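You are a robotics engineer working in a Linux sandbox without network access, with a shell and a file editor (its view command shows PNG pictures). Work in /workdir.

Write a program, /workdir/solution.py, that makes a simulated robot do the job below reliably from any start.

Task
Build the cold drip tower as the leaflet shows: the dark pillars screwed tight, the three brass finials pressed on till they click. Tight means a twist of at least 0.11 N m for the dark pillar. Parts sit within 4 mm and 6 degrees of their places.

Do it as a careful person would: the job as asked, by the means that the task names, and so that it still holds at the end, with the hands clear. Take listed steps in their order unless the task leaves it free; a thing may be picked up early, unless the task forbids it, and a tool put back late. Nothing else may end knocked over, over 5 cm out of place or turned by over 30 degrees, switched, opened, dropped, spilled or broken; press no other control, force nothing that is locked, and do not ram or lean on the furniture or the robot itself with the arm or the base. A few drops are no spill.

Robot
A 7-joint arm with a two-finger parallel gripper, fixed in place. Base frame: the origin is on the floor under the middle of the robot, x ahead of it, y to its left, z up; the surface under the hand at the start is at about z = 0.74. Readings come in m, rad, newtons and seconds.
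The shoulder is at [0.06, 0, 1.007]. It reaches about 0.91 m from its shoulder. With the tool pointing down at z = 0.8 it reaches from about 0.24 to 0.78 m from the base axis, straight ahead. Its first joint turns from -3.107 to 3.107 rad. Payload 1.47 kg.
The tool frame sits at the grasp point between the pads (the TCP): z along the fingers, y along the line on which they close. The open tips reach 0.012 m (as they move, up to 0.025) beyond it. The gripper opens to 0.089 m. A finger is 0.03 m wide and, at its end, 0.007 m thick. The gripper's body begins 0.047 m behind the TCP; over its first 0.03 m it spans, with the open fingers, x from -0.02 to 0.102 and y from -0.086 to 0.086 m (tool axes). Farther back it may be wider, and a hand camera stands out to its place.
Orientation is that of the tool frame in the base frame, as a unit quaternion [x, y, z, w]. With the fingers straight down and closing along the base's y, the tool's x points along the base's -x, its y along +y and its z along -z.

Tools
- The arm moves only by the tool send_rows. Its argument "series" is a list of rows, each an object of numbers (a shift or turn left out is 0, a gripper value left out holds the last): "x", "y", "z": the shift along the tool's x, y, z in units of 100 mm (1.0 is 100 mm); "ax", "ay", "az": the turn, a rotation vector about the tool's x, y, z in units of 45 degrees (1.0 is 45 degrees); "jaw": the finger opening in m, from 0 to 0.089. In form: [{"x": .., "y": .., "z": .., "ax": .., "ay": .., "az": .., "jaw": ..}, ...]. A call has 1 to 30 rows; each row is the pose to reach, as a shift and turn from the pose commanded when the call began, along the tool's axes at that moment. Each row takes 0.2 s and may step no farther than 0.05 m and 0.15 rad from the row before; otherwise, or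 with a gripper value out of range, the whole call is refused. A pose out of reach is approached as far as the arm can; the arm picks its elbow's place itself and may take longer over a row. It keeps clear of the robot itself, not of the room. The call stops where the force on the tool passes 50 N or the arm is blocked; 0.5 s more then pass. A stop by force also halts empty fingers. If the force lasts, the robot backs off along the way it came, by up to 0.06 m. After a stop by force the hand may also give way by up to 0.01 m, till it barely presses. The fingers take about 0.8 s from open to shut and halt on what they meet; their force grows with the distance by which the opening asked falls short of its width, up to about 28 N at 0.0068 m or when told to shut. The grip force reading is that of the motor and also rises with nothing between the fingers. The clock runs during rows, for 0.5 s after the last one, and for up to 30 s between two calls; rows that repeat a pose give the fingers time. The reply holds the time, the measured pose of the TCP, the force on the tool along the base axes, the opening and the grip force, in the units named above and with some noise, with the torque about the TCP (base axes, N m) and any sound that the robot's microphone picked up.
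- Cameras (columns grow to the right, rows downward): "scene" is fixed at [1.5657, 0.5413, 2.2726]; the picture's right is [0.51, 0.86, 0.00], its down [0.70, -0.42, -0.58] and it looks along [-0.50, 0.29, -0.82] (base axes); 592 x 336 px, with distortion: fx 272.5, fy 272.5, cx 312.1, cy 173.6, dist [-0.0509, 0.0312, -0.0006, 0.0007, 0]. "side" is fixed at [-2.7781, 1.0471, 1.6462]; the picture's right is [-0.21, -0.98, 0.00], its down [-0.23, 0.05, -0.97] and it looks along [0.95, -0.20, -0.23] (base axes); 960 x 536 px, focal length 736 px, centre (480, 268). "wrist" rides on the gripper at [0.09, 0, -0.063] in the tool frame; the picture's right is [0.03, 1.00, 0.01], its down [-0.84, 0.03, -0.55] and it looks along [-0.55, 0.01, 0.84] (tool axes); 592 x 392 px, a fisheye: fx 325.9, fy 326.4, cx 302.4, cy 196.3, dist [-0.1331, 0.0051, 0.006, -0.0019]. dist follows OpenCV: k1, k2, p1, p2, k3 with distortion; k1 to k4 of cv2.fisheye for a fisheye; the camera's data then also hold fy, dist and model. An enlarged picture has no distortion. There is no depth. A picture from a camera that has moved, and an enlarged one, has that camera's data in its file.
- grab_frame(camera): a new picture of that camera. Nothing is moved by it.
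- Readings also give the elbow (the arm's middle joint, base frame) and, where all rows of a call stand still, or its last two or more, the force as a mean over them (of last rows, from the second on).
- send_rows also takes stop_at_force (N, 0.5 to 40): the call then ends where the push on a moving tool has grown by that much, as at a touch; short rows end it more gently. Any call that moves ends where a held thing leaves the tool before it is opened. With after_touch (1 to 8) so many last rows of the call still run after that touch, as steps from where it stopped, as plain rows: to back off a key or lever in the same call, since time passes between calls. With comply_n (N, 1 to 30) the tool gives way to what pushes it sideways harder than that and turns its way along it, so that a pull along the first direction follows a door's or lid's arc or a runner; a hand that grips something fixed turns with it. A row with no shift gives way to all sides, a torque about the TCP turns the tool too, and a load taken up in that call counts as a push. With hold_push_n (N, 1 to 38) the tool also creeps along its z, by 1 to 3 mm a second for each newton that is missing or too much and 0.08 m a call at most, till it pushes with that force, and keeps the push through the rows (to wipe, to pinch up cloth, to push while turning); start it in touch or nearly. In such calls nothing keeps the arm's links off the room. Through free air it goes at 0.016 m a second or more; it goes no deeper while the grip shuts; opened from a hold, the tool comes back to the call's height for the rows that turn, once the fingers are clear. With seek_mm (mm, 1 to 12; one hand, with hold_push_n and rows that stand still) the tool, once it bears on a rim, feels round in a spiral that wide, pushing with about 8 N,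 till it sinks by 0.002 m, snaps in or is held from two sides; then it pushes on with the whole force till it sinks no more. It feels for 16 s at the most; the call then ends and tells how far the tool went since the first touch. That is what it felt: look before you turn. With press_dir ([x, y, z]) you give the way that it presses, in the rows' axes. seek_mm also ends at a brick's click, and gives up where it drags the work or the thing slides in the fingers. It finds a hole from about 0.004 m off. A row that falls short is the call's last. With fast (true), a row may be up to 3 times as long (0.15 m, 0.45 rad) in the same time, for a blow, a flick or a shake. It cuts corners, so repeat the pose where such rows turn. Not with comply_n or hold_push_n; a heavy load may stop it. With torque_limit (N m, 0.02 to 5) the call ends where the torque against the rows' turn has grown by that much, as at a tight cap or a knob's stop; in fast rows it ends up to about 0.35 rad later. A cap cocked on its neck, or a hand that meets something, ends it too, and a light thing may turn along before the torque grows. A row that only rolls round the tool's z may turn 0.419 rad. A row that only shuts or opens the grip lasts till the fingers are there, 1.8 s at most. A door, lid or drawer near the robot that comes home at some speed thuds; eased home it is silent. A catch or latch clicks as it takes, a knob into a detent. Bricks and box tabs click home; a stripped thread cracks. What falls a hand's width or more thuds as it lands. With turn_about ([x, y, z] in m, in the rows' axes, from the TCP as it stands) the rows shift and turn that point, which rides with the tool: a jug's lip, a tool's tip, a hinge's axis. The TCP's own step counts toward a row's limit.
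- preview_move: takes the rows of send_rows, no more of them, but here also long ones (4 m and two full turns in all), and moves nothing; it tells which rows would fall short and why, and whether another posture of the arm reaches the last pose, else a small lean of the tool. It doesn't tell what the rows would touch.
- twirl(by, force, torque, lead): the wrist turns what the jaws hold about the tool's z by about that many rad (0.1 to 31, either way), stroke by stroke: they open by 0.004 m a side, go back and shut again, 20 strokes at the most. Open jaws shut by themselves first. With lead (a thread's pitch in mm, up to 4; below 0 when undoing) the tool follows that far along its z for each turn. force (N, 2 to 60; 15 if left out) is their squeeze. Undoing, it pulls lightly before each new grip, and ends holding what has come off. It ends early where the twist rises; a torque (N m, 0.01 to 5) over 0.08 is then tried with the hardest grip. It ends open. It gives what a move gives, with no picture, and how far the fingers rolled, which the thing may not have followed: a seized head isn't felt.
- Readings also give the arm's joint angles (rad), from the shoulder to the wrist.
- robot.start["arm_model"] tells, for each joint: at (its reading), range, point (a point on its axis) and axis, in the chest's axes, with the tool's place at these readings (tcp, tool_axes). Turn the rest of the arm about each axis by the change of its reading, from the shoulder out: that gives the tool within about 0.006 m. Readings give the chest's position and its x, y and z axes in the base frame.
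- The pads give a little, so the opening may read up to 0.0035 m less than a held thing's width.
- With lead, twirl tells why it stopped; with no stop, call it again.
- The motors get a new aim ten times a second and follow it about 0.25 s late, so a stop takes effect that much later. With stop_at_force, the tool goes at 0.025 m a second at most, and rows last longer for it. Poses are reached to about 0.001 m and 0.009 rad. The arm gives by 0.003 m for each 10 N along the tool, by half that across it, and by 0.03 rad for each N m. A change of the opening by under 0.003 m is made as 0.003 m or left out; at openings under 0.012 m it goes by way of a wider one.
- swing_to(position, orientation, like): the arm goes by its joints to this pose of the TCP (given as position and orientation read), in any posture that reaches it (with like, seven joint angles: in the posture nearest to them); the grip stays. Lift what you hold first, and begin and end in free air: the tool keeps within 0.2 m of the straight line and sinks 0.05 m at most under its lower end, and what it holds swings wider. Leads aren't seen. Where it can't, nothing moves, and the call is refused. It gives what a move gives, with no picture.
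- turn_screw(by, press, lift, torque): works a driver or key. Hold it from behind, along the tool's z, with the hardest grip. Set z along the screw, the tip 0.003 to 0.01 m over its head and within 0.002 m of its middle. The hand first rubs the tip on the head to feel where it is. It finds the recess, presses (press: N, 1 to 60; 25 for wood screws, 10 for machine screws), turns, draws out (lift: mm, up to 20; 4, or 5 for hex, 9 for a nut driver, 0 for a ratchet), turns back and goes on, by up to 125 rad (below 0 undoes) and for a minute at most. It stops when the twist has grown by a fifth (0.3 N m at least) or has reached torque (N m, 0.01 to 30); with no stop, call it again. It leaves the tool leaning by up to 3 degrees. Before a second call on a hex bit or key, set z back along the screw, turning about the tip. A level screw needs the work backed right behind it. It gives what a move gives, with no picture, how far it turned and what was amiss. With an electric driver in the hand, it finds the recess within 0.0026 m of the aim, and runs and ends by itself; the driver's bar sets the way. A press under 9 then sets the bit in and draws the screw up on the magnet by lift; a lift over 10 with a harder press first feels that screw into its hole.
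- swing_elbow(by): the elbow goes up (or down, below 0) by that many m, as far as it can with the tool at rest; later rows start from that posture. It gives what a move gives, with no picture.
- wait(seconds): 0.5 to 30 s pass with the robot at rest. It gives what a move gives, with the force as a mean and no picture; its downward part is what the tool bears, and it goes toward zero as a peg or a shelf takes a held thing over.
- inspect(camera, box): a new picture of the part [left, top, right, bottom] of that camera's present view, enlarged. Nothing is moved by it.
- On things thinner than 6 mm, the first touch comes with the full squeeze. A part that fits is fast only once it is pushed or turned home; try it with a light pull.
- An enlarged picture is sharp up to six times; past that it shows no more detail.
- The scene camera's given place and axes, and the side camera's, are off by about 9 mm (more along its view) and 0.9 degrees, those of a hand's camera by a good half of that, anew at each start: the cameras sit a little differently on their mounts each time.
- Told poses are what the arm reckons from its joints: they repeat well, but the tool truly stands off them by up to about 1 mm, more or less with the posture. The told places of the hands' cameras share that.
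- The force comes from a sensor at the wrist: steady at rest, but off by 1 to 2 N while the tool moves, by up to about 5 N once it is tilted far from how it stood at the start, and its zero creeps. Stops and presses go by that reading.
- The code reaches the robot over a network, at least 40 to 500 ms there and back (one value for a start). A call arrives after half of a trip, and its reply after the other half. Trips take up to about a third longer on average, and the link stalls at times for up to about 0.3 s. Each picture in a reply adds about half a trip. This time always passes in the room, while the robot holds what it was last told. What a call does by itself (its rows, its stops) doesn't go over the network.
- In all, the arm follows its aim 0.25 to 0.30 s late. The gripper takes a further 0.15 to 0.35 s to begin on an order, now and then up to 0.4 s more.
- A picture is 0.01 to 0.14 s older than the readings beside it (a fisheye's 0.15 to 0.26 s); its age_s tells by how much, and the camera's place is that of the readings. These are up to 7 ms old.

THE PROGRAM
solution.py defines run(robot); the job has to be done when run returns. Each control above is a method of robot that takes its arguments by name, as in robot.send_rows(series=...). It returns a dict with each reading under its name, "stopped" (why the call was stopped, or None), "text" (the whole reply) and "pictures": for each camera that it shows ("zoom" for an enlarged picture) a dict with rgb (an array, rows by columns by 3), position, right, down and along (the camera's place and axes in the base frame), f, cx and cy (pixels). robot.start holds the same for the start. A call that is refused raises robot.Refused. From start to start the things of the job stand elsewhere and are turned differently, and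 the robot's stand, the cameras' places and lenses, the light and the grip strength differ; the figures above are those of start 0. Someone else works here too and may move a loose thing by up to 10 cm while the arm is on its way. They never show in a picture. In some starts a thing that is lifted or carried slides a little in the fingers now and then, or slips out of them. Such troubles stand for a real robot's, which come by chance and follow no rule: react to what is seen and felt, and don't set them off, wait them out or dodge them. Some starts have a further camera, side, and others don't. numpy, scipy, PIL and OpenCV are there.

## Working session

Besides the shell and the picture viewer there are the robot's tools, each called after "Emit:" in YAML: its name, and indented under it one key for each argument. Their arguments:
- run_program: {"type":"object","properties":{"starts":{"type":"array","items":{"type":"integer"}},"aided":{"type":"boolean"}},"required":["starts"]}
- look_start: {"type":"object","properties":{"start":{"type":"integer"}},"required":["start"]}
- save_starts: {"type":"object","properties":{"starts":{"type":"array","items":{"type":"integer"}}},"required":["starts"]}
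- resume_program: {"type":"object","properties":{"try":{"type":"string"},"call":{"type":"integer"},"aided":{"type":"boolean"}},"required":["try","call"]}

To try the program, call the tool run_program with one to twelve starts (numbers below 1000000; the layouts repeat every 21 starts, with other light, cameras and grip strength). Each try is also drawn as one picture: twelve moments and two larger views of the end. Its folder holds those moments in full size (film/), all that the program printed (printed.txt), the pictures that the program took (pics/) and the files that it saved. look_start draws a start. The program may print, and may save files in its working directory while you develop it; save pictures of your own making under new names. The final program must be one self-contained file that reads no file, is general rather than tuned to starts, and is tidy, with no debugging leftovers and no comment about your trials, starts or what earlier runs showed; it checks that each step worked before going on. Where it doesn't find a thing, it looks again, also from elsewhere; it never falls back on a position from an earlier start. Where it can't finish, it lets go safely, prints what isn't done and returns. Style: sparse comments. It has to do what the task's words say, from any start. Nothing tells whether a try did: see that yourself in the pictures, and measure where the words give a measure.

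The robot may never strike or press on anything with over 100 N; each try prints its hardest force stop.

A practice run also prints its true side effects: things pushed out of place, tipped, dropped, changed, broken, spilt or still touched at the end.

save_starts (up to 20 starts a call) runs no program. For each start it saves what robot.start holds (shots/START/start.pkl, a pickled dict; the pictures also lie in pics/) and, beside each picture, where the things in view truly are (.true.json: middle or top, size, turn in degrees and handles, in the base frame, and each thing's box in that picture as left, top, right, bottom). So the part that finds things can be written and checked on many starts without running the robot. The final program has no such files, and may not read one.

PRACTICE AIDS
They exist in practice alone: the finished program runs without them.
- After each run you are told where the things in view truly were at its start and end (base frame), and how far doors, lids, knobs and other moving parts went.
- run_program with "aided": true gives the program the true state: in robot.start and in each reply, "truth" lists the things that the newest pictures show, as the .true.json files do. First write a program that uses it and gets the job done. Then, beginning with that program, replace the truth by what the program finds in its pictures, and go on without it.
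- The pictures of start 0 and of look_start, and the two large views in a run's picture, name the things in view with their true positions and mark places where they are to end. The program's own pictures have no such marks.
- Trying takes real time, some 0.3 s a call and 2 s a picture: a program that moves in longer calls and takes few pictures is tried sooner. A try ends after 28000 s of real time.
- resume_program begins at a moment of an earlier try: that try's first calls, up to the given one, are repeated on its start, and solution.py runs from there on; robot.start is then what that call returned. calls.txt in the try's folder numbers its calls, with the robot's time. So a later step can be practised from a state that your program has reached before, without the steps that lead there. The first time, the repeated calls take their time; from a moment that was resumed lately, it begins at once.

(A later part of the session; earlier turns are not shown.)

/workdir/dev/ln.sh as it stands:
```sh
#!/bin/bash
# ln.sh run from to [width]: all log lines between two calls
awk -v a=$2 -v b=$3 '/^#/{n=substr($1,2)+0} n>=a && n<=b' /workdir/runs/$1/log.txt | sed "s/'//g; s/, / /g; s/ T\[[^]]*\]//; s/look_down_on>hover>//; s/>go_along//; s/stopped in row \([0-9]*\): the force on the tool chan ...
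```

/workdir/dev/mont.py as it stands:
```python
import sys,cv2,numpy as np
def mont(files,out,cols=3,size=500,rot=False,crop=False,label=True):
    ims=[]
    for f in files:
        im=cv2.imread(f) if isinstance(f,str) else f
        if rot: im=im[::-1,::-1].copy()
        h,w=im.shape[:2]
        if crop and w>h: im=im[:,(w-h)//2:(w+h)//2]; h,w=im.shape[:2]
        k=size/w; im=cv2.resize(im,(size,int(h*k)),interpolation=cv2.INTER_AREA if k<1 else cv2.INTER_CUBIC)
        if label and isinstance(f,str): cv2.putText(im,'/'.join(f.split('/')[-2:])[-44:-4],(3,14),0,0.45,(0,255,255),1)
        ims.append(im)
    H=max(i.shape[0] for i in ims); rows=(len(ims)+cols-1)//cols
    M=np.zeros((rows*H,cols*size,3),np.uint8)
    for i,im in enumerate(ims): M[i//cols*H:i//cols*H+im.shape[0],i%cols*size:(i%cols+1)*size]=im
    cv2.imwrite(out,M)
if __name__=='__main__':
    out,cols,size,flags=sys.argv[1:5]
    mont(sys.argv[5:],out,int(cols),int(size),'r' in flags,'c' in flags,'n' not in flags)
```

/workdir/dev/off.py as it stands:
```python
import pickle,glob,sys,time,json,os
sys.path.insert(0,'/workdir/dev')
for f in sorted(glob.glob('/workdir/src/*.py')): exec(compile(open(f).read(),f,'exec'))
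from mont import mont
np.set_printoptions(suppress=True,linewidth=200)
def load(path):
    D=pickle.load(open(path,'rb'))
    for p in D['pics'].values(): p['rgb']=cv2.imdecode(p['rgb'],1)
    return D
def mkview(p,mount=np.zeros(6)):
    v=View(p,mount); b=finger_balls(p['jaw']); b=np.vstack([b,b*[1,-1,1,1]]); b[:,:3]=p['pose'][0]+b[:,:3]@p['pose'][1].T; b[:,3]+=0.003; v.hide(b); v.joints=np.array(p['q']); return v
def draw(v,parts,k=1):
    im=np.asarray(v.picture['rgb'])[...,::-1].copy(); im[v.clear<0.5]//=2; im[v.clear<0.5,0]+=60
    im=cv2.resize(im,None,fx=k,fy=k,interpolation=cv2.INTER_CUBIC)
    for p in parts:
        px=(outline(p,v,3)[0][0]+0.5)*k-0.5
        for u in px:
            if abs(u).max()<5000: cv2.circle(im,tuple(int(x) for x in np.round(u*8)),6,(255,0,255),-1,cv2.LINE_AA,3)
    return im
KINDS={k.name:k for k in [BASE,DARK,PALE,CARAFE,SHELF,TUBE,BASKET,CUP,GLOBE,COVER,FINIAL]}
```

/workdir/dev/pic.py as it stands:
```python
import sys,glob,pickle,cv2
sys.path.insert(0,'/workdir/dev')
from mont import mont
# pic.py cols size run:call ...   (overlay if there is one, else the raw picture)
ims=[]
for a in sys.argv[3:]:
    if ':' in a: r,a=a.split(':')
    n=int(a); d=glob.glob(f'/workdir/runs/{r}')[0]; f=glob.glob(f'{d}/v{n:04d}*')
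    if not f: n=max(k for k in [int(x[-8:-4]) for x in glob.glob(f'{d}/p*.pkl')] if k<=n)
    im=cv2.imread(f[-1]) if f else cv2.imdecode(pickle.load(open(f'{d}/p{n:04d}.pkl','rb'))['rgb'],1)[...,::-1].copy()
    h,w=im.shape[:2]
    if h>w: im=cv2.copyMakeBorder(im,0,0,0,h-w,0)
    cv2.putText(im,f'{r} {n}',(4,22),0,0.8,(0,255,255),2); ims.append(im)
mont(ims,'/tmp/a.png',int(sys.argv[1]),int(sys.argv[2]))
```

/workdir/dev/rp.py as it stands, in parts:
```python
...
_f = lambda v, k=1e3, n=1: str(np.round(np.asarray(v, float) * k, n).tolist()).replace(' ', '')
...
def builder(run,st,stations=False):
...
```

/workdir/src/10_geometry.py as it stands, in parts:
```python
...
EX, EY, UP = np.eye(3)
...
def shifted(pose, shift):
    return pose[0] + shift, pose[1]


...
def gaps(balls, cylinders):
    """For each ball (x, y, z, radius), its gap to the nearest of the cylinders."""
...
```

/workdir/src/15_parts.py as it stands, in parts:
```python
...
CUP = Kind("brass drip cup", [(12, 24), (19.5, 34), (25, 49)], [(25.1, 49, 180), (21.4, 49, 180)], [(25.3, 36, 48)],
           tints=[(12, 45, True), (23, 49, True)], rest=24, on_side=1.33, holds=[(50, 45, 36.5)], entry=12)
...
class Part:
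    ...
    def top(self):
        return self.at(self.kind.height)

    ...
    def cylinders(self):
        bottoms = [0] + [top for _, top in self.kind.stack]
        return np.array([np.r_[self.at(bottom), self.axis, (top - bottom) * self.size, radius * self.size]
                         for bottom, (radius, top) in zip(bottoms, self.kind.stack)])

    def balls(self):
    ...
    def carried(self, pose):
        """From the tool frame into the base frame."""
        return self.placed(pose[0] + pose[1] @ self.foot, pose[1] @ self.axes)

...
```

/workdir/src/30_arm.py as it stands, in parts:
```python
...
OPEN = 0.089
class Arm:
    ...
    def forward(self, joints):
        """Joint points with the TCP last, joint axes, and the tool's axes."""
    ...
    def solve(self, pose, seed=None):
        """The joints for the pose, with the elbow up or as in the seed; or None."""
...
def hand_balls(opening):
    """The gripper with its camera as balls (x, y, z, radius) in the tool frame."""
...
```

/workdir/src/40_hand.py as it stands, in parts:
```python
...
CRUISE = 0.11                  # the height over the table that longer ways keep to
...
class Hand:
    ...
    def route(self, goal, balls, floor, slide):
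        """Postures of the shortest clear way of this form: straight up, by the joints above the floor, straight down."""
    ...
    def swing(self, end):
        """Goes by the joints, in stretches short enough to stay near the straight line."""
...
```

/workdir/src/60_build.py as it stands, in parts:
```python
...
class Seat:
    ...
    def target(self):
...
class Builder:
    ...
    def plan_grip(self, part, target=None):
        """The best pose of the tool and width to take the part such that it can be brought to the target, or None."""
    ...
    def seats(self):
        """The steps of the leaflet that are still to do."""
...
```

Emit:
run_program:
  starts: [18,15,2,4]
  aided: true

```text
start 18: the program ran to its end; ended at 1475 s after 665 calls; force stops 1, the hardest at 68 N; side effects: none; picture: runs/026_start18/film.png
truly, at the start (base frame, m): tower base middle [0.496, -0.208, 0.753], turned -99.0 degrees; glass carafe middle [0.566, 0.158, 0.78], turned -82.0 degrees; round shelf middle [0.387, 0.01, 0.756], turned 160.0 degrees; round shelf middle [0.592, -0.011, 0.754], turned -40.0 degrees; glass tube middle [0.311, -0.232, 0.776], turned -138.0 degrees; coffee basket middle [0.294, -0.323, 0.769], turned 161.0 degrees; pale pillar middle [0.523, -0.451, 0.826], turned -148.0 degrees; pale pillar middle [0.528, -0.535, 0.826], turned 87.0 degrees; pale pillar middle [0.555, -0.552, 0.826], turned 15.0 degrees; brass drip cup middle [0.566, -0.652, 0.782], turned -69.0 degrees; glass globe middle [0.306, -0.582, 0.785], turned -174.0 degrees; globe cover middle [0.367, 0.179, 0.752], turned 124.0 degrees; dark pillar middle [0.466, -0.493, 0.812], turned 172.0 degrees; dark pillar middle [0.489, -0.544, 0.812],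 turned -111.0 degrees; dark pillar middle [0.511, -0.595, 0.812], turned -61.0 degrees; brass finial middle [0.426, 0.128, 0.745], turned -17.0 degrees
truly, at the end (base frame, m): tower base middle [0.495, -0.208, 0.753], turned -99.0 degrees; glass carafe middle [0.496, -0.207, 0.806], turned -112.0 degrees; round shelf middle [0.496, -0.208, 0.868], turned 141.0 degrees; round shelf middle [0.495, -0.209, 0.998], turned -99.0 degrees; glass tube middle [0.497, -0.208, 0.901], turned -118.0 degrees; coffee basket middle [0.497, -0.207, 0.917], turned -178.0 degrees; pale pillar middle [0.556, -0.218, 0.943], turned -127.0 degrees; pale pillar middle [0.457, -0.255, 0.943], turned 105.0 degrees; pale pillar middle [0.474, -0.151, 0.943], turned 34.0 degrees; brass drip cup middle [0.496, -0.209, 0.994], turned -26.0 degrees; glass globe middle [0.496, -0.209, 1.053], turned -138.0 degrees; globe cover middle [0.495, -0.209, 1.109], turned 65.0 degrees; dark pillar middle [0.473, -0.15, 0.819], turned 88.0 degrees; dark pillar middle [0.457, -0.255, 0.819], turned 75.0 degrees; dark pillar middle [0.556, -0.217, 0.819], turned -131.0 degrees; brass finial middle [0.473, -0.151, 1.014], turned -177.0 degrees
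The tower is built.

start 15: the program ran to its end; ended at 1333 s after 601 calls; force stops 0; side effects: none; picture: runs/026_start15/film.png
truly, at the start (base frame, m): tower base middle [0.423, 0.02, 0.763], turned -89.0 degrees; glass carafe middle [0.265, -0.04, 0.794], turned -40.0 degrees; round shelf middle [0.328, 0.217, 0.763], turned -61.0 degrees; round shelf middle [0.512, 0.272, 0.763], turned -38.0 degrees; glass tube middle [0.339, -0.233, 0.79], turned 39.0 degrees; coffee basket middle [0.356, -0.33, 0.782], turned -150.0 degrees; pale pillar middle [0.666, -0.128, 0.847], turned 100.0 degrees; pale pillar middle [0.654, -0.194, 0.847], turned -168.0 degrees; pale pillar middle [0.641, -0.247, 0.847], turned -137.0 degrees; brass drip cup middle [0.58, -0.341, 0.797], turned -106.0 degrees; glass globe middle [0.268, 0.398, 0.799], turned -79.0 degrees; globe cover middle [0.41, 0.431, 0.762], turned 151.0 degrees; dark pillar middle [0.611, -0.126, 0.831], turned -110.0 degrees; dark pillar middle [0.592, -0.188, 0.831], turned -36.0 degrees; dark pillar middle [0.574, -0.25, 0.831], turned -58.0 degrees; brass finial middle [0.566, 0.491, 0.754], turned -43.0 degrees
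truly, at the end (base frame, m): tower base middle [0.422, 0.02, 0.763], turned -90.0 degrees; glass carafe middle [0.422, 0.02, 0.824], turned -54.0 degrees; round shelf middle [0.423, 0.021, 0.896], turned -89.0 degrees; round shelf middle [0.422, 0.02, 1.047], turned -89.0 degrees; glass tube middle [0.423, 0.021, 0.934], turned 78.0 degrees; coffee basket middle [0.423, 0.02, 0.953], turned -100.0 degrees; pale pillar middle [0.493, 0.021, 0.983], turned 140.0 degrees; pale pillar middle [0.388, -0.042, 0.982], turned -157.0 degrees; pale pillar middle [0.387, 0.082, 0.982], turned -47.0 degrees; brass drip cup middle [0.52, -0.312, 0.772], turned -107.0 degrees; glass globe middle [0.268, 0.398, 0.799], turned -79.0 degrees; globe cover middle [0.41, 0.431, 0.762], turned 151.0 degrees; dark pillar middle [0.493, 0.021, 0.839], turned -68.0 degrees; dark pillar middle [0.387, -0.042, 0.839], turned 23.0 degrees; dark pillar middle [0.386, 0.081, 0.839], turned 48.0 degrees; brass finial middle [0.493, 0.021, 1.065], turned -93.0 degrees
Stopped: the place of the brass drip cup is out of reach. Not done: brass drip cup, glass globe, globe cover.

start 2: the program ran to its end; ended at 1438 s after 558 calls; force stops 0; side effects: none; picture: runs/026_start2/film.png
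truly, at the start (base frame, m): tower base middle [0.448, 0.057, 0.762], turned -82.0 degrees; glass carafe middle [0.455, -0.345, 0.791], turned -8.0 degrees; round shelf middle [0.354, 0.228, 0.762], turned 101.0 degrees; round shelf middle [0.564, 0.258, 0.759], turned -55.0 degrees; glass tube middle [0.461, -0.149, 0.787], turned -90.0 degrees; coffee basket middle [0.507, -0.213, 0.78], turned -122.0 degrees; pale pillar middle [0.667, -0.132, 0.842], turned 77.0 degrees; pale pillar middle [0.642, -0.176, 0.842], turned 5.0 degrees; pale pillar middle [0.684, -0.216, 0.842], turned 149.0 degrees; brass drip cup middle [0.67, -0.323, 0.794], turned -50.0 degrees; glass globe middle [0.283, 0.466, 0.797], turned -90.0 degrees; globe cover middle [0.402, 0.563, 0.761], turned 73.0 degrees; dark pillar middle [0.594, -0.131, 0.826], turned 24.0 degrees; dark pillar middle [0.607, -0.191, 0.826], turned -35.0 degrees; dark pillar middle [0.621, -0.25, 0.826], turned 94.0 degrees; brass finial middle [0.51, 0.487, 0.754], turned -35.0 degrees
truly, at the end (base frame, m): tower base middle [0.41, 0.09, 0.768], turned -75.0 degrees; glass carafe middle [0.455, -0.345, 0.791], turned -8.0 degrees; round shelf middle [0.349, 0.237, 0.773], turned 102.0 degrees; round shelf middle [0.564, 0.258, 0.759], turned -55.0 degrees; glass tube middle [0.461, -0.149, 0.787], turned -90.0 degrees; coffee basket middle [0.507, -0.213, 0.78], turned -122.0 degrees; pale pillar middle [0.667, -0.132, 0.842], turned 77.0 degrees; pale pillar middle [0.642, -0.176, 0.842], turned 5.0 degrees; pale pillar middle [0.684, -0.216, 0.842], turned 149.0 degrees; brass drip cup middle [0.67, -0.323, 0.794], turned -50.0 degrees; glass globe middle [0.283, 0.466, 0.797], turned -90.0 degrees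; globe cover middle [0.402, 0.563, 0.761], turned 73.0 degrees; dark pillar middle [0.477, 0.102, 0.84], turned 124.0 degrees; dark pillar middle [0.365, 0.132, 0.849], turned -56.0 degrees; dark pillar middle [0.621, -0.25, 0.826], turned 94.0 degrees; brass finial middle [0.51, 0.487, 0.754], turned -35.0 degrees
Stopped: what looked like the dark pillar does not come up. Not done: dark pillar, dark pillar, glass carafe, round shelf, glass tube, coffee basket, pale pillar, pale pillar, pale pillar, round shelf, brass finial, brass finial, brass finial, brass drip cup, glass globe, globe cover.

start 4: the program ran to its end; ended at 1245 s after 557 calls; force stops 0; side effects: none; picture: runs/026_start4/film.png
truly, at the start (base frame, m): tower base middle [0.506, -0.263, 0.755], turned 7.0 degrees; glass carafe middle [0.391, 0.196, 0.784], turned -43.0 degrees; round shelf middle [0.398, 0.047, 0.755], turned 85.0 degrees; round shelf middle [0.583, 0.018, 0.755], turned -46.0 degrees; glass tube middle [0.293, -0.418, 0.781], turned 32.0 degrees; coffee basket middle [0.343, -0.546, 0.773], turned 101.0 degrees; pale pillar middle [0.478, -0.435, 0.836], turned 74.0 degrees; pale pillar middle [0.468, -0.498, 0.836], turned -112.0 degrees; pale pillar middle [0.465, -0.585, 0.836], turned -137.0 degrees; brass drip cup middle [0.442, -0.657, 0.787], turned -124.0 degrees; glass globe middle [0.311, -0.208, 0.79], turned -88.0 degrees; globe cover middle [0.563, 0.291, 0.754], turned 32.0 degrees; dark pillar middle [0.426, -0.446, 0.82], turned -173.0 degrees; dark pillar middle [0.421, -0.509, 0.82], turned -55.0 degrees; dark pillar middle [0.417, -0.571, 0.82], turned -171.0 degrees; brass finial middle [0.478, 0.252, 0.746], turned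 -119.0 degrees
truly, at the end (base frame, m): tower base middle [0.514, -0.3, 0.755], turned -23.0 degrees; glass carafe middle [0.513, -0.301, 0.813], turned -123.0 degrees; round shelf middle [0.514, -0.3, 0.883], turned -23.0 degrees; round shelf middle [0.512, -0.308, 1.03], turned -150.0 degrees; glass tube middle [0.516, -0.3, 0.92], turned 32.0 degrees; coffee basket middle [0.516, -0.302, 0.939], turned 100.0 degrees; pale pillar middle [0.55, -0.362, 0.968], turned 72.0 degrees; pale pillar middle [0.546, -0.25, 0.967], turned -117.0 degrees; pale pillar middle [0.445, -0.307, 0.967], turned -145.0 degrees; brass drip cup middle [0.513, -0.308, 1.026], turned -87.0 degrees; glass globe middle [0.512, -0.307, 1.092], turned -68.0 degrees; globe cover middle [0.513, -0.307, 1.154], turned -23.0 degrees; dark pillar middle [0.445, -0.308, 0.829], turned 108.0 degrees; dark pillar middle [0.541, -0.237, 0.829], turned -143.0 degrees; dark pillar middle [0.555, -0.355, 0.829], turned 142.0 degrees; brass finial middle [0.572, -0.513, 0.746], turned -42.0 degrees
The tower is built.
```

```bash
cd /workdir && python3 dev/sm.py 026
```

```text
026_start15 s1.0735 stock s1.0737 |1dar 3.7 tw17.5! |2dar 3.6 tw17.8! |3dar 3.7 tw17.9! |4car <TROUBLE 130 a finger met something on the way to the glass carafe> cNone <examine 148 carafe (0.95, '[266.0,-40.0,795.0]', 0) -> (0.8, '[275.0,18.0,794.0]', 0)> -0.4 |5she -0.6 |6tub 0.0 |7bas 0.4 |8pal 0.4 |9pal 0.3 |10pal 0.7 |11she -0.8 |12fin 2.1 snap@28 |13fin 1.0 snap@20 |14fin 0.7 snap@20 |15cup <send_rows 424  [-0.1,0.1,-0.3] stopped in row 4: the held thing left the tool; the commanded pose is now the m> <TROUBLE 424 the brass drip cup slipped from the fingers> <SLIP 424 cup h 101 d 362 w 14> <examine 446 cup (0.71, '[610.0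,-119.0,754.0]', 92) -> None [(0.46, '[605.0,-122.0,759.0]', 105)]> <examine 454 cup (0.62, '[582.0,-341.0,798.0]', 0) -> (0.92, '[581.0,-341.0,798.0]', 0)> <send_rows 466  [-0.1,0.1,-0.3] stopped in row 7: the held thing left the tool; the commanded pose is now the m> <TROUBLE 466 the brass drip cup slipped from the fingers> <SLIP 466 cup h 60 d 330 w 42> <examine 489 cup (0.82, '[491.0,-318.0,775.0]', 138) -> (0.66, '[466.0,-313.0,786.0]', 143)> <grasp 496 cup lean 0.00 pitch 2.51 w 54> h504:0.58/38.8 -7.2 -7.6 -10.6 -13.2 h511:0.53/0.2 <TROUBLE 511 the brass drip cup does not go into its place> h513:0.55/0.1 h515:0.53/0.2 -6.4 -8.3 -10.9 -13.1 h522:0.53/0.4 <TROUBLE 522 the brass drip cup does not go into its place> h524:0.54/0.2 <TROUBLE 529 the place of the brass drip cup is out of reach> h531:0.61/0.5 <TROUBLE 534 the place of the brass drip cup is out of reach> h536:0.77/31.3 h540:0.63/0.2 -6.6 -8.1 -10.5 -13.3 h550:0.65/0.0 <TROUBLE 550 the brass drip cup does not go into its place> h552:0.63/0.2 <TROUBLE 557 the place of the brass drip cup is out of reach> <TROUBLE 562 the place of the brass drip cup is out of reach> h564:0.68/0.2 h568:0.66/0.6 -6.4 -8.8 -10.0 -12.7 h575:0.65/0.4 <TROUBLE 575 the brass drip cup does not go into its place> h577:0.64/0.2 <TROUBLE 582 the place of the brass drip cup is out of reach> -6.2 -8.2 -10.4 -13.3 h593:0.68/0.4 <TROUBLE 593 the brass drip cup does not go into its place> <END 601> 

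026_start18 s0.9242 stock s0.9246 |1dar 4.1 tw18.3 tw2.3! |2dar 3.5 tw18.5 tw2.3! |3dar <TROUBLE 105 there is no room for the hand> <grasp 113 dark lean 0.30 pitch 0.30 w 19> 8.3 8.6 2.7 tw19.0 tw2.3! |4car -0.3 |5she -0.5 |6tub -0.5 |7bas -0.2 |8pal 2.1 2.1 m268pal:T0.88/2.3 |9pal <grasp 270 pale lean 0.30 pitch 0.30 w 19> 0.6 |10pal 0.4 |11she <send_rows 328  [-0.8,0.3,-0.4] stopped in row 5: the held thing left the tool; the commanded pose is now the m> <TROUBLE 328 the round shelf slipped from the fingers> <SLIP 328 shelf h 80 d 182 w 24> <examine 351 shelf (0.78, '[603.0,-19.0,755.0]', 8) -> (0.89, '[601.0,-19.0,753.0]', 8)> 0.9 |12fin 2.0 snap@20 |13fin cNone <examine 422 finial (0.64, '[393.0,415.0,746.0]', 85) -> (0.67, '[394.0,413.0,750.0]', 34)> <TROUBLE 429 the fingers did not close on the brass finial> cNone <examine 449 finial (0.67, '[394.0,413.0,750.0]', 34) -> None [(0.54, '[394.0,414.0,740.0]', 155)]> <TROUBLE 449 there is no brass finial where one seemed to be> <examine 469 finial (0.73, '[408.0,515.0,749.0]', 0) -> None [(0.55, '[408.0,516.0,740.0]', 160)]> <examine 477 finial (0.69, '[395.0,360.0,740.0]', 2) -> None [(0.2, '[394.0,395.0,769.0]', 154)]> <examine 512 finial (0.58, '[690.0,130.0,746.0]', 85) -> (0.89, '[688.0,130.0,746.0]', 89)> 1.5 snap@20 |14fin 2.4 U <TROUBLE 574 the hand was held up: the force on the tool passed its limit at 68 N (the readings are from after > snap stops so far: 1, the hard@#575 |15cup <grasp 598 cup lean 0.60 pitch 0.60 w 46> 0.8 |16glo 1.3 |17cov 2.8 2.8 m664cov:T0.94/2.8 <END 665> 

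026_start2 s1.0207 stock s1.0205 |1dar 4.5 tw17.4! |2dar <TROUBLE 93 the dark pillar slipped from the fingers> <SLIP 93 dark h 52 d 67 w 8> h95:0.94/29.1 <send_rows 96  [0.2,-0.2,-0.3] stopped in row 5: the held thing left the tool; the commanded pose is now the me> <TROUBLE 96 the dark pillar slipped from the fingers> <SLIP 96 dark h 129 d 67 w 0> <examine 118 dark (0.73, '[366.0,132.0,848.0]', 5) -> (0.89, '[366.0,132.0,849.0]', 4)> m121bas:T0.52/0.1 <TROUBLE 134 what looked like the dark pillar does not come up> <examine 155 dark (0.52, '[365.0,132.0,850.0]', 4) -> (0.87, '[365.0,132.0,849.0]', 5)> m158bas:T0.53/0.2 <grasp 160 dark lean 0.36 pitch -0.45 w 21> <TROUBLE 169 what looked like the dark pillar does not come up> <examine 190 dark (0.47, '[359.0,72.0,819.0]', 143) -> None [(0.26, '[328.0,94.0,772.0]', 106)]> <examine 198 dark (0.38, '[351.0,257.0,826.0]', 154) -> None [(0.31, '[344.0,257.0,819.0]', 151)]> <examine 206 dark (0.36, '[364.0,132.0,849.0]', 5) -> (0.89, '[363.0,132.0,849.0]', 5)> m209bas:T0.56/0.2 <grasp 211 dark lean 0.33 pitch -0.30 w 21> <TROUBLE 220 what looked like the dark pillar does not come up> <examine 241 dark (0.53, '[475.0,103.0,827.0]', 175) -> (0.87, '[475.0,102.0,841.0]', 5)> m244bas:T0.51/0.4 <TROUBLE 255 what looked like the dark pillar does not come up> <examine 276 dark (0.52, '[353.0,79.0,813.0]', 133) -> None [(0.32, '[361.0,77.0,777.0]', 87)]> <examine 284 dark (0.45, '[354.0,241.0,804.0]', 148) -> None [(0.32, '[346.0,260.0,826.0]', 152)]> <examine 292 dark (0.38, '[475.0,103.0,828.0]', 175) -> (0.88, '[475.0,102.0,841.0]', 4)> m295bas:T0.54/0.3 <TROUBLE 308 what looked like the dark pillar does not come up> <examine 329 dark (0.51, '[353.0,83.0,814.0]', 129) -> None [(0.33, '[361.0,75.0,777.0]', 84)]> <examine 337 dark (0.42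, '[355.0,225.0,791.0]', 141) -> None [(0.3, '[352.0,202.0,826.0]', 139)]> <examine 345 dark (0.34, '[480.0,164.0,785.0]', 120) -> None [(0.24, '[465.0,153.0,750.0]', 95)]> <examine 353 dark (0.26, '[475.0,102.0,827.0]', 175) -> (0.88, '[475.0,102.0,841.0]', 4)> m356bas:T0.51/0.3 <TROUBLE 369 what looked like the dark pillar does not come up> <examine 390 dark (0.52, '[354.0,82.0,815.0]', 129) -> None [(0.32, '[363.0,77.0,776.0]', 87)]> <examine 398 dark (0.42, '[311.0,237.0,782.0]', 102) -> None [(0.26, '[265.0,216.0,789.0]', 112)]> <examine 406 dark (0.34, '[478.0,172.0,792.0]', 119) -> None [(0.25, '[461.0,165.0,767.0]', 116)]> <examine 414 dark (0.25, '[364.0,132.0,850.0]', 5) -> (0.84, '[363.0,132.0,849.0]', 4)> m417bas:T0.52/0.2 <grasp 419 dark lean 0.48 pitch -0.45 w 21> <TROUBLE 428 what looked like the dark pillar does not come up> <examine 449 dark (0.49, '[355.0,63.0,773.0]', 112) -> None [(0.34, '[362.0,74.0,778.0]', 83)]> <examine 457 dark (0.38, '[291.0,201.0,773.0]', 114) -> None [(0.33, '[251.0,222.0,738.0]', 96)]> <examine 465 dark (0.37, '[349.0,257.0,822.0]', 154) -> None [(0.31, '[344.0,256.0,816.0]', 151)]> <examine 473 dark (0.34, '[445.0,189.0,769.0]', 109) -> None [(0.23, '[446.0,185.0,786.0]', 124)]> <examine 481 dark (0.0, '[456.0,89.0,851.0]', 0) -> (0.88, '[475.0,102.0,841.0]', 4)> m484bas:T0.57/0.3 <TROUBLE 495 what looked like the dark pillar does not come up> <examine 516 dark (0.51, '[354.0,78.0,814.0]', 133) -> None [(0.33, '[362.0,75.0,776.0]', 85)]> <examine 524 dark (0.43, '[315.0,236.0,790.0]', 102) -> None [(0.33, '[248.0,239.0,737.0]', 97)]> <examine 532 dark (0.35, '[432.0,229.0,818.0]', 153) -> None [(0.31, '[487.0,265.0,753.0]', 107)]> <examine 540 dark (0.27, '[476.0,99.0,816.0]', 0) -> (0.89, '[476.0,102.0,841.0]', 4)> m543bas:T0.53/0.4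 <TROUBLE 556 what looked like the dark pillar does not come up> <END 558> 

026_start4 s1.0407 stock s1.0406 |1dar 4.2 tw18.5 tw0.5! |2dar 4.3 tw18.5 tw0.5! |3dar 4.2 tw18.9 tw0.2! |4car -0.2 |5she -0.5 |6tub -0.2 |7bas -0.2 |8pal -0.2 |9pal -0.3 |10pal 2.5 2.6 |11she thud stopped in row 13: the he@#308 <TROUBLE 308 the round shelf slipped from the fingers> <SLIP 308 shelf h 349 d 196 w 14> <examine 331 shelf (0.78, '[610.0,-92.0,741.0]', 1) -> (0.88, '[610.0,-91.0,742.0]', 0)> 0.0 |12fin 4.3 snap@28 |13fin 3.8 <TROUBLE 418 there is no clear way for the hand> snap@20 |14fin 3.5 snap@28 |15cup U U <grasp 481 cup lean 0.30 pitch 0.30 w 52> m491she:F0.28/0.0 <TROUBLE 491 the tower is not where it was> 2.0 1.8 |16glo 0.6 |17cov h545:0.89/3.4 2.9 2.9 <END 557> 
```

```bash
cd /workdir && dev/ln.sh 026_start2 90 112 200 | grep -v strays
```

```text
#90 267s put>bring>hover>travel 6  p[407.2,111.1,929.3] F[0.3,-0.2,-0.1] w21.3 q[0.0,-0.3,0.3,2.5,0.1,1.0,-0.1] 
  held 91 dark 0.97 foot moved [0.0,0.8,-0.8] turned [-0.004,-0.005,-0.0]
  measure 92 base True 0.96 [448.5,57.2,743.7] moved [-0.2,-0.3,0.0] axis [0.0,0.0] spin 7.5
#93 270s put>lower>settle 9 {5} p[408.0,111.0,912.1] F[1.8,0.2,1.2] w8.1 q[0.0,-0.3,0.3,2.5,0.1,0.9,-0.1] touch6
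  TROUBLE 93 the dark pillar slipped from the fingers
  SLIP 93 dark h 52 d 67 w 8
#94 272s recover>still_holding>grip 2  p[408.0,111.0,912.1] F[2.0,0.4,0.6] w8.1 q[0.0,-0.3,0.3,2.5,0.1,0.9,-0.1] 
  held 95 dark 0.94 foot moved [-0.9,-0.1,29.1] turned [0.001,0.001,-0.0]
#96 274s recover>check_tower>go>travel 15  p[407.6,110.5,1018.0] F[0.2,-0.2,-0.3] w0.0 q[0.0,-0.4,0.2,2.3,0.1,1.3,-0.1] stopped in row 5: the held thing left the tool; the commanded pose is now the me
  send_rows 96  [0.2,-0.2,-0.3] stopped in row 5: the held thing left the tool; the commanded pose is now the measured one
  TROUBLE 96 the dark pillar slipped from the fingers
  SLIP 96 dark h 129 d 67 w 0
#97 276s recover>still_holding>grip 2  p[407.7,110.5,1017.7] F[0.4,-0.5,-0.0] w0.0 q[0.0,-0.4,0.2,2.3,0.1,1.3,-0.1] 
#98 278s recover>release>grip 2  p[407.7,110.5,1017.7] F[0.4,-0.5,-0.0] w12.0 q[0.0,-0.4,0.2,2.3,0.1,1.3,-0.1] 
#99 279s recover>release 4  p[407.3,110.8,1037.7] F[0.6,-0.3,0.0] w12.0 q[0.0,-0.4,0.2,2.2,0.1,1.3,-0.1] 
#100 282s recover>seek>go>travel>grip 2  p[407.3,110.9,1037.5] F[0.4,-0.5,-0.1] w88.8 q[0.0,-0.4,0.2,2.2,0.1,1.3,-0.1] 
#101 284s recover>seek>go>travel>swing swing_to  p[537.7,-86.9,1124.1] F[0.4,0.0,0.5] w88.8 q[-0.2,-0.4,0.0,2.3,0.0,0.7,-0.0] 
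#103 286s recover>seek>go>travel>swing swing_to  p[622.7,67.3,1102.1] F[0.1,-0.4,0.5] w88.8 q[0.1,-0.1,0.0,2.1,0.0,0.6,-0.0] 
#105 288s recover>seek>go>travel>swing swing_to  p[538.1,82.5,1123.7] F[0.7,-0.2,0.1] w88.8 q[0.2,-0.4,0.0,2.3,0.0,0.7,-0.0] 
#107 291s recover>seek>go>travel>swing swing_to  p[556.4,273.6,1102.6] F[0.6,-0.7,0.1] w88.8 q[0.5,-0.1,-0.0,2.1,0.0,0.6,-0.0] 
#109 293s recover>seek>go>travel>swing swing_to  p[481.6,241.0,1124.4] F[0.4,-0.7,0.7] w88.8 q[0.5,-0.4,0.0,2.3,0.0,0.7,-0.0] 
#111 312s recover>seek>examine>go>travel>swing swing_to  p[356.2,95.6,1041.4] F[0.8,-0.3,0.3] w88.8 q[0.2,-0.6,0.0,2.4,0.1,1.3,2.1] 
```

```bash
cd /workdir && python3 dev/pic.py 4 450 026_start2:95 102 104 121 026_start4:297 303 334 350 351 356 374 491
```

```text
(no output)
```

View /tmp/a.png

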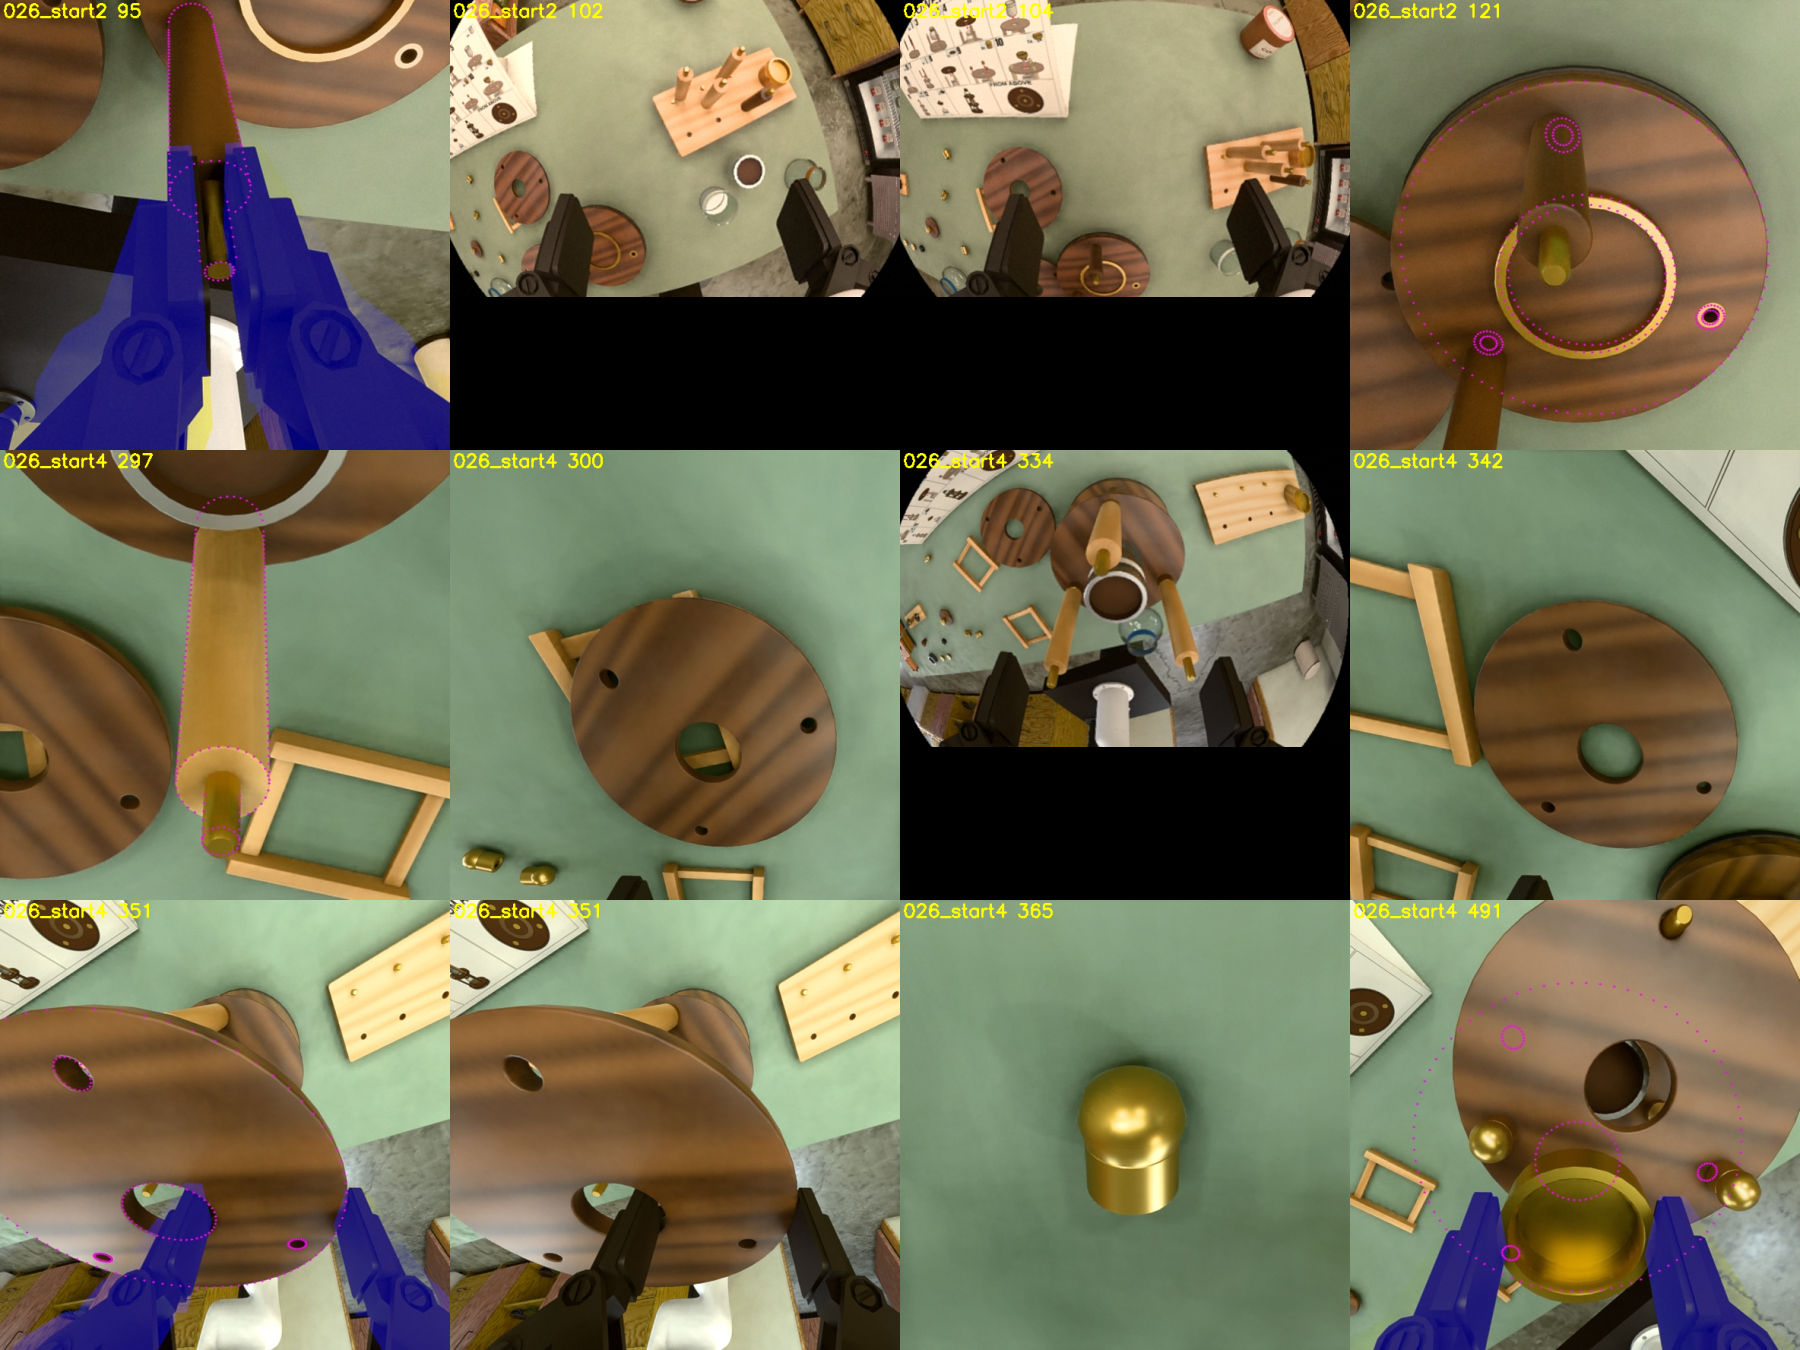

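```bash
cd /workdir && dev/ln.sh 026_start4 468 480 260; dev/ln.sh 026_start4 416 420 200; echo; dev/ln.sh 026_start18 569 577 330
```

```text
#468 1091s secure>press>settle 2  p[573.3,-278.6,1082.0] F[0.5,-0.2,0.2] w0.0 q[-0.0,0.6,-0.0,1.5,-1.4,1.8,2.1] 
#469 1092s secure>press>settle 2  p[573.6,-277.6,1081.8] F[0.5,-0.3,0.3] w0.0 q[-0.0,0.6,-0.0,1.5,-1.4,1.8,2.1] 
#470 1093s secure>press>settle 2  p[572.6,-277.4,1081.8] F[0.7,-0.2,0.1] w0.0 q[-0.0,0.6,-0.0,1.5,-1.4,1.8,2.1] 
#471 1095s secure>press>feel 8 {4} p[572.4,-277.8,1076.3] F[0.7,-0.1,1.2] w0.0 q[-0.0,0.6,-0.0,1.5,-1.4,1.8,2.1] touch6
#472 1096s secure>press 6 {hold_push_n: 12} p[572.2,-278.2,1075.8] F[0.9,0.1,10.0] w0.0 q[-0.0,0.6,-0.0,1.5,-1.4,1.8,2.1] 
#473 1098s secure>press 6 {hold_push_n: 20} p[572.0,-278.7,1075.5] F[0.8,0.6,18.5] w0.0 q[-0.0,0.6,-0.0,1.5,-1.4,1.8,2.1] 
#474 1100s secure>press 6 {hold_push_n: 28} p[572.2,-278.8,1074.5] F[0.9,1.0,26.1] w0.0 q[-0.0,0.6,-0.0,1.5,-1.4,1.8,2.2] heard: snap
  send_rows 474 28 [0.9,1.0,28.1] heard: snap
#475 1102s secure>press 7  p[573.6,-278.9,1097.0] F[0.5,-0.1,-0.3] w0.0 q[-0.0,0.6,-0.0,1.5,-1.4,1.8,2.1] 
STEP 15 brass drip cup after call 475 cpu 99
#476 1104s fetch>locate>travel 2  p[573.5,-278.8,1156.9] F[0.7,-0.2,-0.1] w0.0 q[-0.0,0.5,-0.0,1.4,-1.4,1.8,2.0] 
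#477 1106s fetch>locate>travel>grip 2  p[573.4,-278.8,1157.2] F[0.7,-0.2,-0.2] w88.8 q[-0.0,0.5,-0.0,1.4,-1.4,1.8,2.0] 
#478 1108s fetch>locate>travel>swing swing_to  p[514.0,-460.8,1021.3] F[11.3,-3.8,15.7] w88.8 q[-0.5,0.7,0.0,0.9,-0.7,1.6,0.9] heard: pop
  swing_to 478  [11.3,-3.8,15.7] heard: pop
#479 1111s fetch>locate>travel>swing swing_to  p[440.5,-650.5,1002.1] F[0.1,0.1,0.2] w88.8 q[-1.0,0.9,0.0,0.7,-0.0,1.3,0.0] heard: pop thud
  swing_to 479  [0.1,0.1,0.2] heard: pop thud
#480 1113s fetch>locate>travel 3  p[439.5,-651.8,883.0] F[-0.1,0.0,-0.1] w88.8 q[-1.0,0.9,-0.0,1.0,0.0,0.9,0.0] 
  confirm 481 cup (0.97 [441.6,-656.5,786.6] moved [-0.3,-0.4,0.0] axis [-0.0,-0.0,1.0])
  grasp 481 cup lean 0.30 pitch 0.30 w 52
#416 996s put>lower>feel 12 {4} p[436.7,-296.5,1059.1] F[0.7,-0.9,0.6] w19.5 q[0.8,-0.9,-1.4,2.9,-0.0,-1.0,-0.8] touch9
  lowered 416 True [-0.0,-0.4,3.8] F [0.7,-0.9,0.6]
#417 997s secure>release>grip 2  p[436.7,-296.4,1059.1] F[0.7,-0.7,0.1] w31.7 q[0.8,-0.9,-1.4,2.9,-0.0,-1.0,-0.8] 
#418 999s secure>release 4  p[436.6,-296.4,1078.6] F[0.7,-0.6,-0.2] w31.7 q[0.7,-0.8,-1.3,2.8,0.0,-0.9,-0.8] 
  TROUBLE 418 there is no clear way for the hand
#419 1000s recover>release>grip 2  p[436.6,-296.4,1078.5] F[0.6,-0.7,-0.2] w31.7 q[0.7,-0.8,-1.3,2.8,0.0,-0.9,-0.8] 
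#420 1001s recover>release 4  p[436.9,-296.6,1098.8] F[0.6,-0.6,-0.3] w31.7 q[0.6,-0.8,-1.2,2.8,0.1,-0.9,-0.8] 

#569 1313s put>lower>feel 11 {4} p[556.0,-199.1,1027.8] F[-1.3,2.2,0.5] w17.7 q[1.2,0.9,-1.4,2.1,-0.9,0.9,2.1] touch8
  lowered 569 True [0.2,-0.7,2.4] F [-1.3,2.2,0.5]
#570 1314s secure>release>grip 2  p[555.9,-199.0,1027.5] F[-1.2,2.0,-0.6] w29.6 q[1.2,0.9,-1.4,2.1,-0.9,0.9,2.1] 
#571 1316s secure>release 4  p[555.7,-198.7,1047.0] F[-1.1,2.0,-1.0] w29.6 q[1.3,0.8,-1.5,2.1,-0.9,0.9,2.0] 
#572 1317s secure>press>hover>travel 3  p[555.4,-198.7,1137.6] F[-1.5,2.0,-1.0] w29.6 q[1.4,0.7,-1.6,2.0,-0.9,1.0,1.9] 
#573 1319s secure>press>hover>travel>grip 2  p[555.5,-198.6,1137.6] F[-1.1,2.1,-1.1] w0.0 q[1.4,0.7,-1.6,2.0,-0.9,1.0,1.9] 
#574 1320s secure>press>hover>travel>swing swing_to  p[552.6,-233.6,1041.6] F[-2.2,3.9,4.1] w0.0 q[0.9,0.5,-1.0,2.0,-1.1,1.3,1.9] heard: pop pop snap stops so far: 1 the hardest at 68 N stopped: the force on the tool passed its limit at 68 N (the readings are from after the stop); the commanded pose is now the measured one
  swing_to 574  [-2.2,3.9,4.1] heard: pop pop snap stops so far: 1 the hardest at 68 N stopped: the force on the tool passed its limit at 68 N (the 
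  TROUBLE 574 the hand was held up: the force on the tool passed its limit at 68 N (the readings are from after the stop); the commanded pose is now the measured one
#575 1323s recover>release>grip 2  p[553.3,-232.6,1041.3] F[-1.2,2.2,-0.4] w29.9 q[0.9,0.5,-1.0,2.0,-1.1,1.3,1.9] heard: snap stops so far: 1 the hardest at 68 N
  send_rows 575  [-1.3,2.0,-0.6] heard: snap stops so far: 1 the hardest at 68 N
#576 1324s recover>release 4  p[552.5,-233.1,1060.0] F[-1.3,2.0,-0.8] w29.9 q[0.9,0.4,-1.0,2.0,-1.2,1.3,1.9] stops so far: 1 the hardest at 68 N
#577 1325s recover>check_tower>go>travel 3  p[551.8,-232.3,1149.8] F[-1.2,2.0,-0.7] w29.9 q[1.0,0.3,-1.1,1.9,-1.2,1.4,1.8] stops so far: 1 the hardest at 68 N
```

```bash
cd /workdir && sed -n '476,481p' runs/026_start4/calls.txt | cut -c1-420; cat > /tmp/t.py <<'E'
exec(open('/workdir/dev/rp.py').read())
b=builder('026_start4',15); h=b.hand; arm=h.arm; t=b.seats()[0].target(); part=[p for p in b.room.loose if p.kind is CUP][0]
h.joints=arm.solve(h.aim,[-0.0,0.6,-0.0,1.5,-1.4,1.8,2.1]); h.opening=0
pose,w=b.plan_grip(part,t); goal=shifted(pose,(part.top[2]-pose[0][2]+0.07)*UP)
way=h.route(goal,h.balls(OPEN),CRUISE,0); print(np.round(way,2)); cy=b.room.cylinders()
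for q in arm.swing(way[0],way[-1],0.04):
    p=arm.pose(q); B=np.vstack([carried(hand_balls(OPEN),p),arm.balls(q)]); g=gaps(B,cy); print(_f(p[0],1e3,0),g.argmin(),round(g.min()*1e3),_f(B[g.argmin()],1e3,0))
print([(p.kind.name,_f(p.top,1e3,0)) for p in b.room.tower[-4:]], len(hand_balls(OPEN)))
E
python3 /tmp/t.py
```

```text
476 1104.5 s send_rows
477 1106.5 s send_rows
478 1108.4 s swing_to
479 1111.3 s swing_to
480 1113.3 s send_rows
481 1113.5 s inspect
[[-0.04  0.48 -0.    1.4  -1.47  1.86  1.9 ]
 [-1.04  0.87  0.    0.87 -0.    1.1   0.  ]]
[566.0,-308.0,1160.0] 14 89 [609.0,-324.0,1141.0,4.0]
[558.0,-334.0,1133.0] 28 66 [622.0,-250.0,1149.0,40.0]
[550.0,-359.0,1107.0] 28 42 [616.0,-278.0,1131.0,40.0]
[542.0,-381.0,1082.0] 28 26 [610.0,-305.0,1115.0,40.0]
[534.0,-403.0,1059.0] 44 19 [605.0,-294.0,1133.0,60.0]
[527.0,-423.0,1038.0] 44 15 [598.0,-324.0,1125.0,60.0]
[520.0,-442.0,1019.0] 44 23 [588.0,-353.0,1118.0,60.0]
[514.0,-462.0,1002.0] 44 36 [577.0,-383.0,1112.0,60.0]
[508.0,-481.0,988.0] 44 46 [565.0,-412.0,1108.0,60.0]
[502.0,-502.0,976.0] 44 62 [551.0,-442.0,1104.0,60.0]
[496.0,-523.0,967.0] 39 74 [411.0,-315.0,1189.0,60.0]
[488.0,-546.0,961.0] 39 79 [394.0,-339.0,1185.0,60.0]
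[480.0,-571.0,957.0] 39 90 [375.0,-362.0,1181.0,60.0]
[469.0,-596.0,956.0] 39 106 [354.0,-384.0,1177.0,60.0]
[456.0,-623.0,958.0] 39 126 [331.0,-405.0,1173.0,60.0]
[439.0,-651.0,962.0] 0 137 [393.0,-667.0,951.0,4.0]
[('round shelf', '[506.0,-262.0,1034.0]'), ('brass finial', '[498.0,-194.0,1059.0]'), ('brass finial', '[451.0,-304.0,1059.0]'), ('brass finial', '[569.0,-289.0,1059.0]')] 35
```

```bash
cd /workdir && ls runs/026_start4/film | head -30; cat > /tmp/t.py <<'E'
exec(open('/workdir/dev/rp.py').read())
b=builder('026_start4',15); arm=b.hand.arm
p,a,t=arm.forward(np.zeros(7)); print(np.round(p*1e3)); print(np.round(a,2))
E
python3 /tmp/t.py
```

```text
00_0s.png
01_29s.png
02_56s.png
03_110s.png
04_144s.png
05_254s.png
06_384s.png
07_532s.png
08_656s.png
09_816s.png
10_1010s.png
11_1245s.png
[[  60.    0. 1007.]
 [  60.    0. 1007.]
 [  60.    0. 1300.]
 [ 113.    0. 1300.]
 [  35.    0. 1643.]
 [  35.    0. 1643.]
 [ -41.    0. 1740.]
 [ -41.    0. 1889.]]
[[ 0.  0.  1.]
 [ 0.  1.  0.]
 [ 0.  0.  1.]
 [ 0.  1. -0.]
 [ 0.  0.  1.]
 [ 0.  1. -0.]
 [ 0.  0.  1.]]
```

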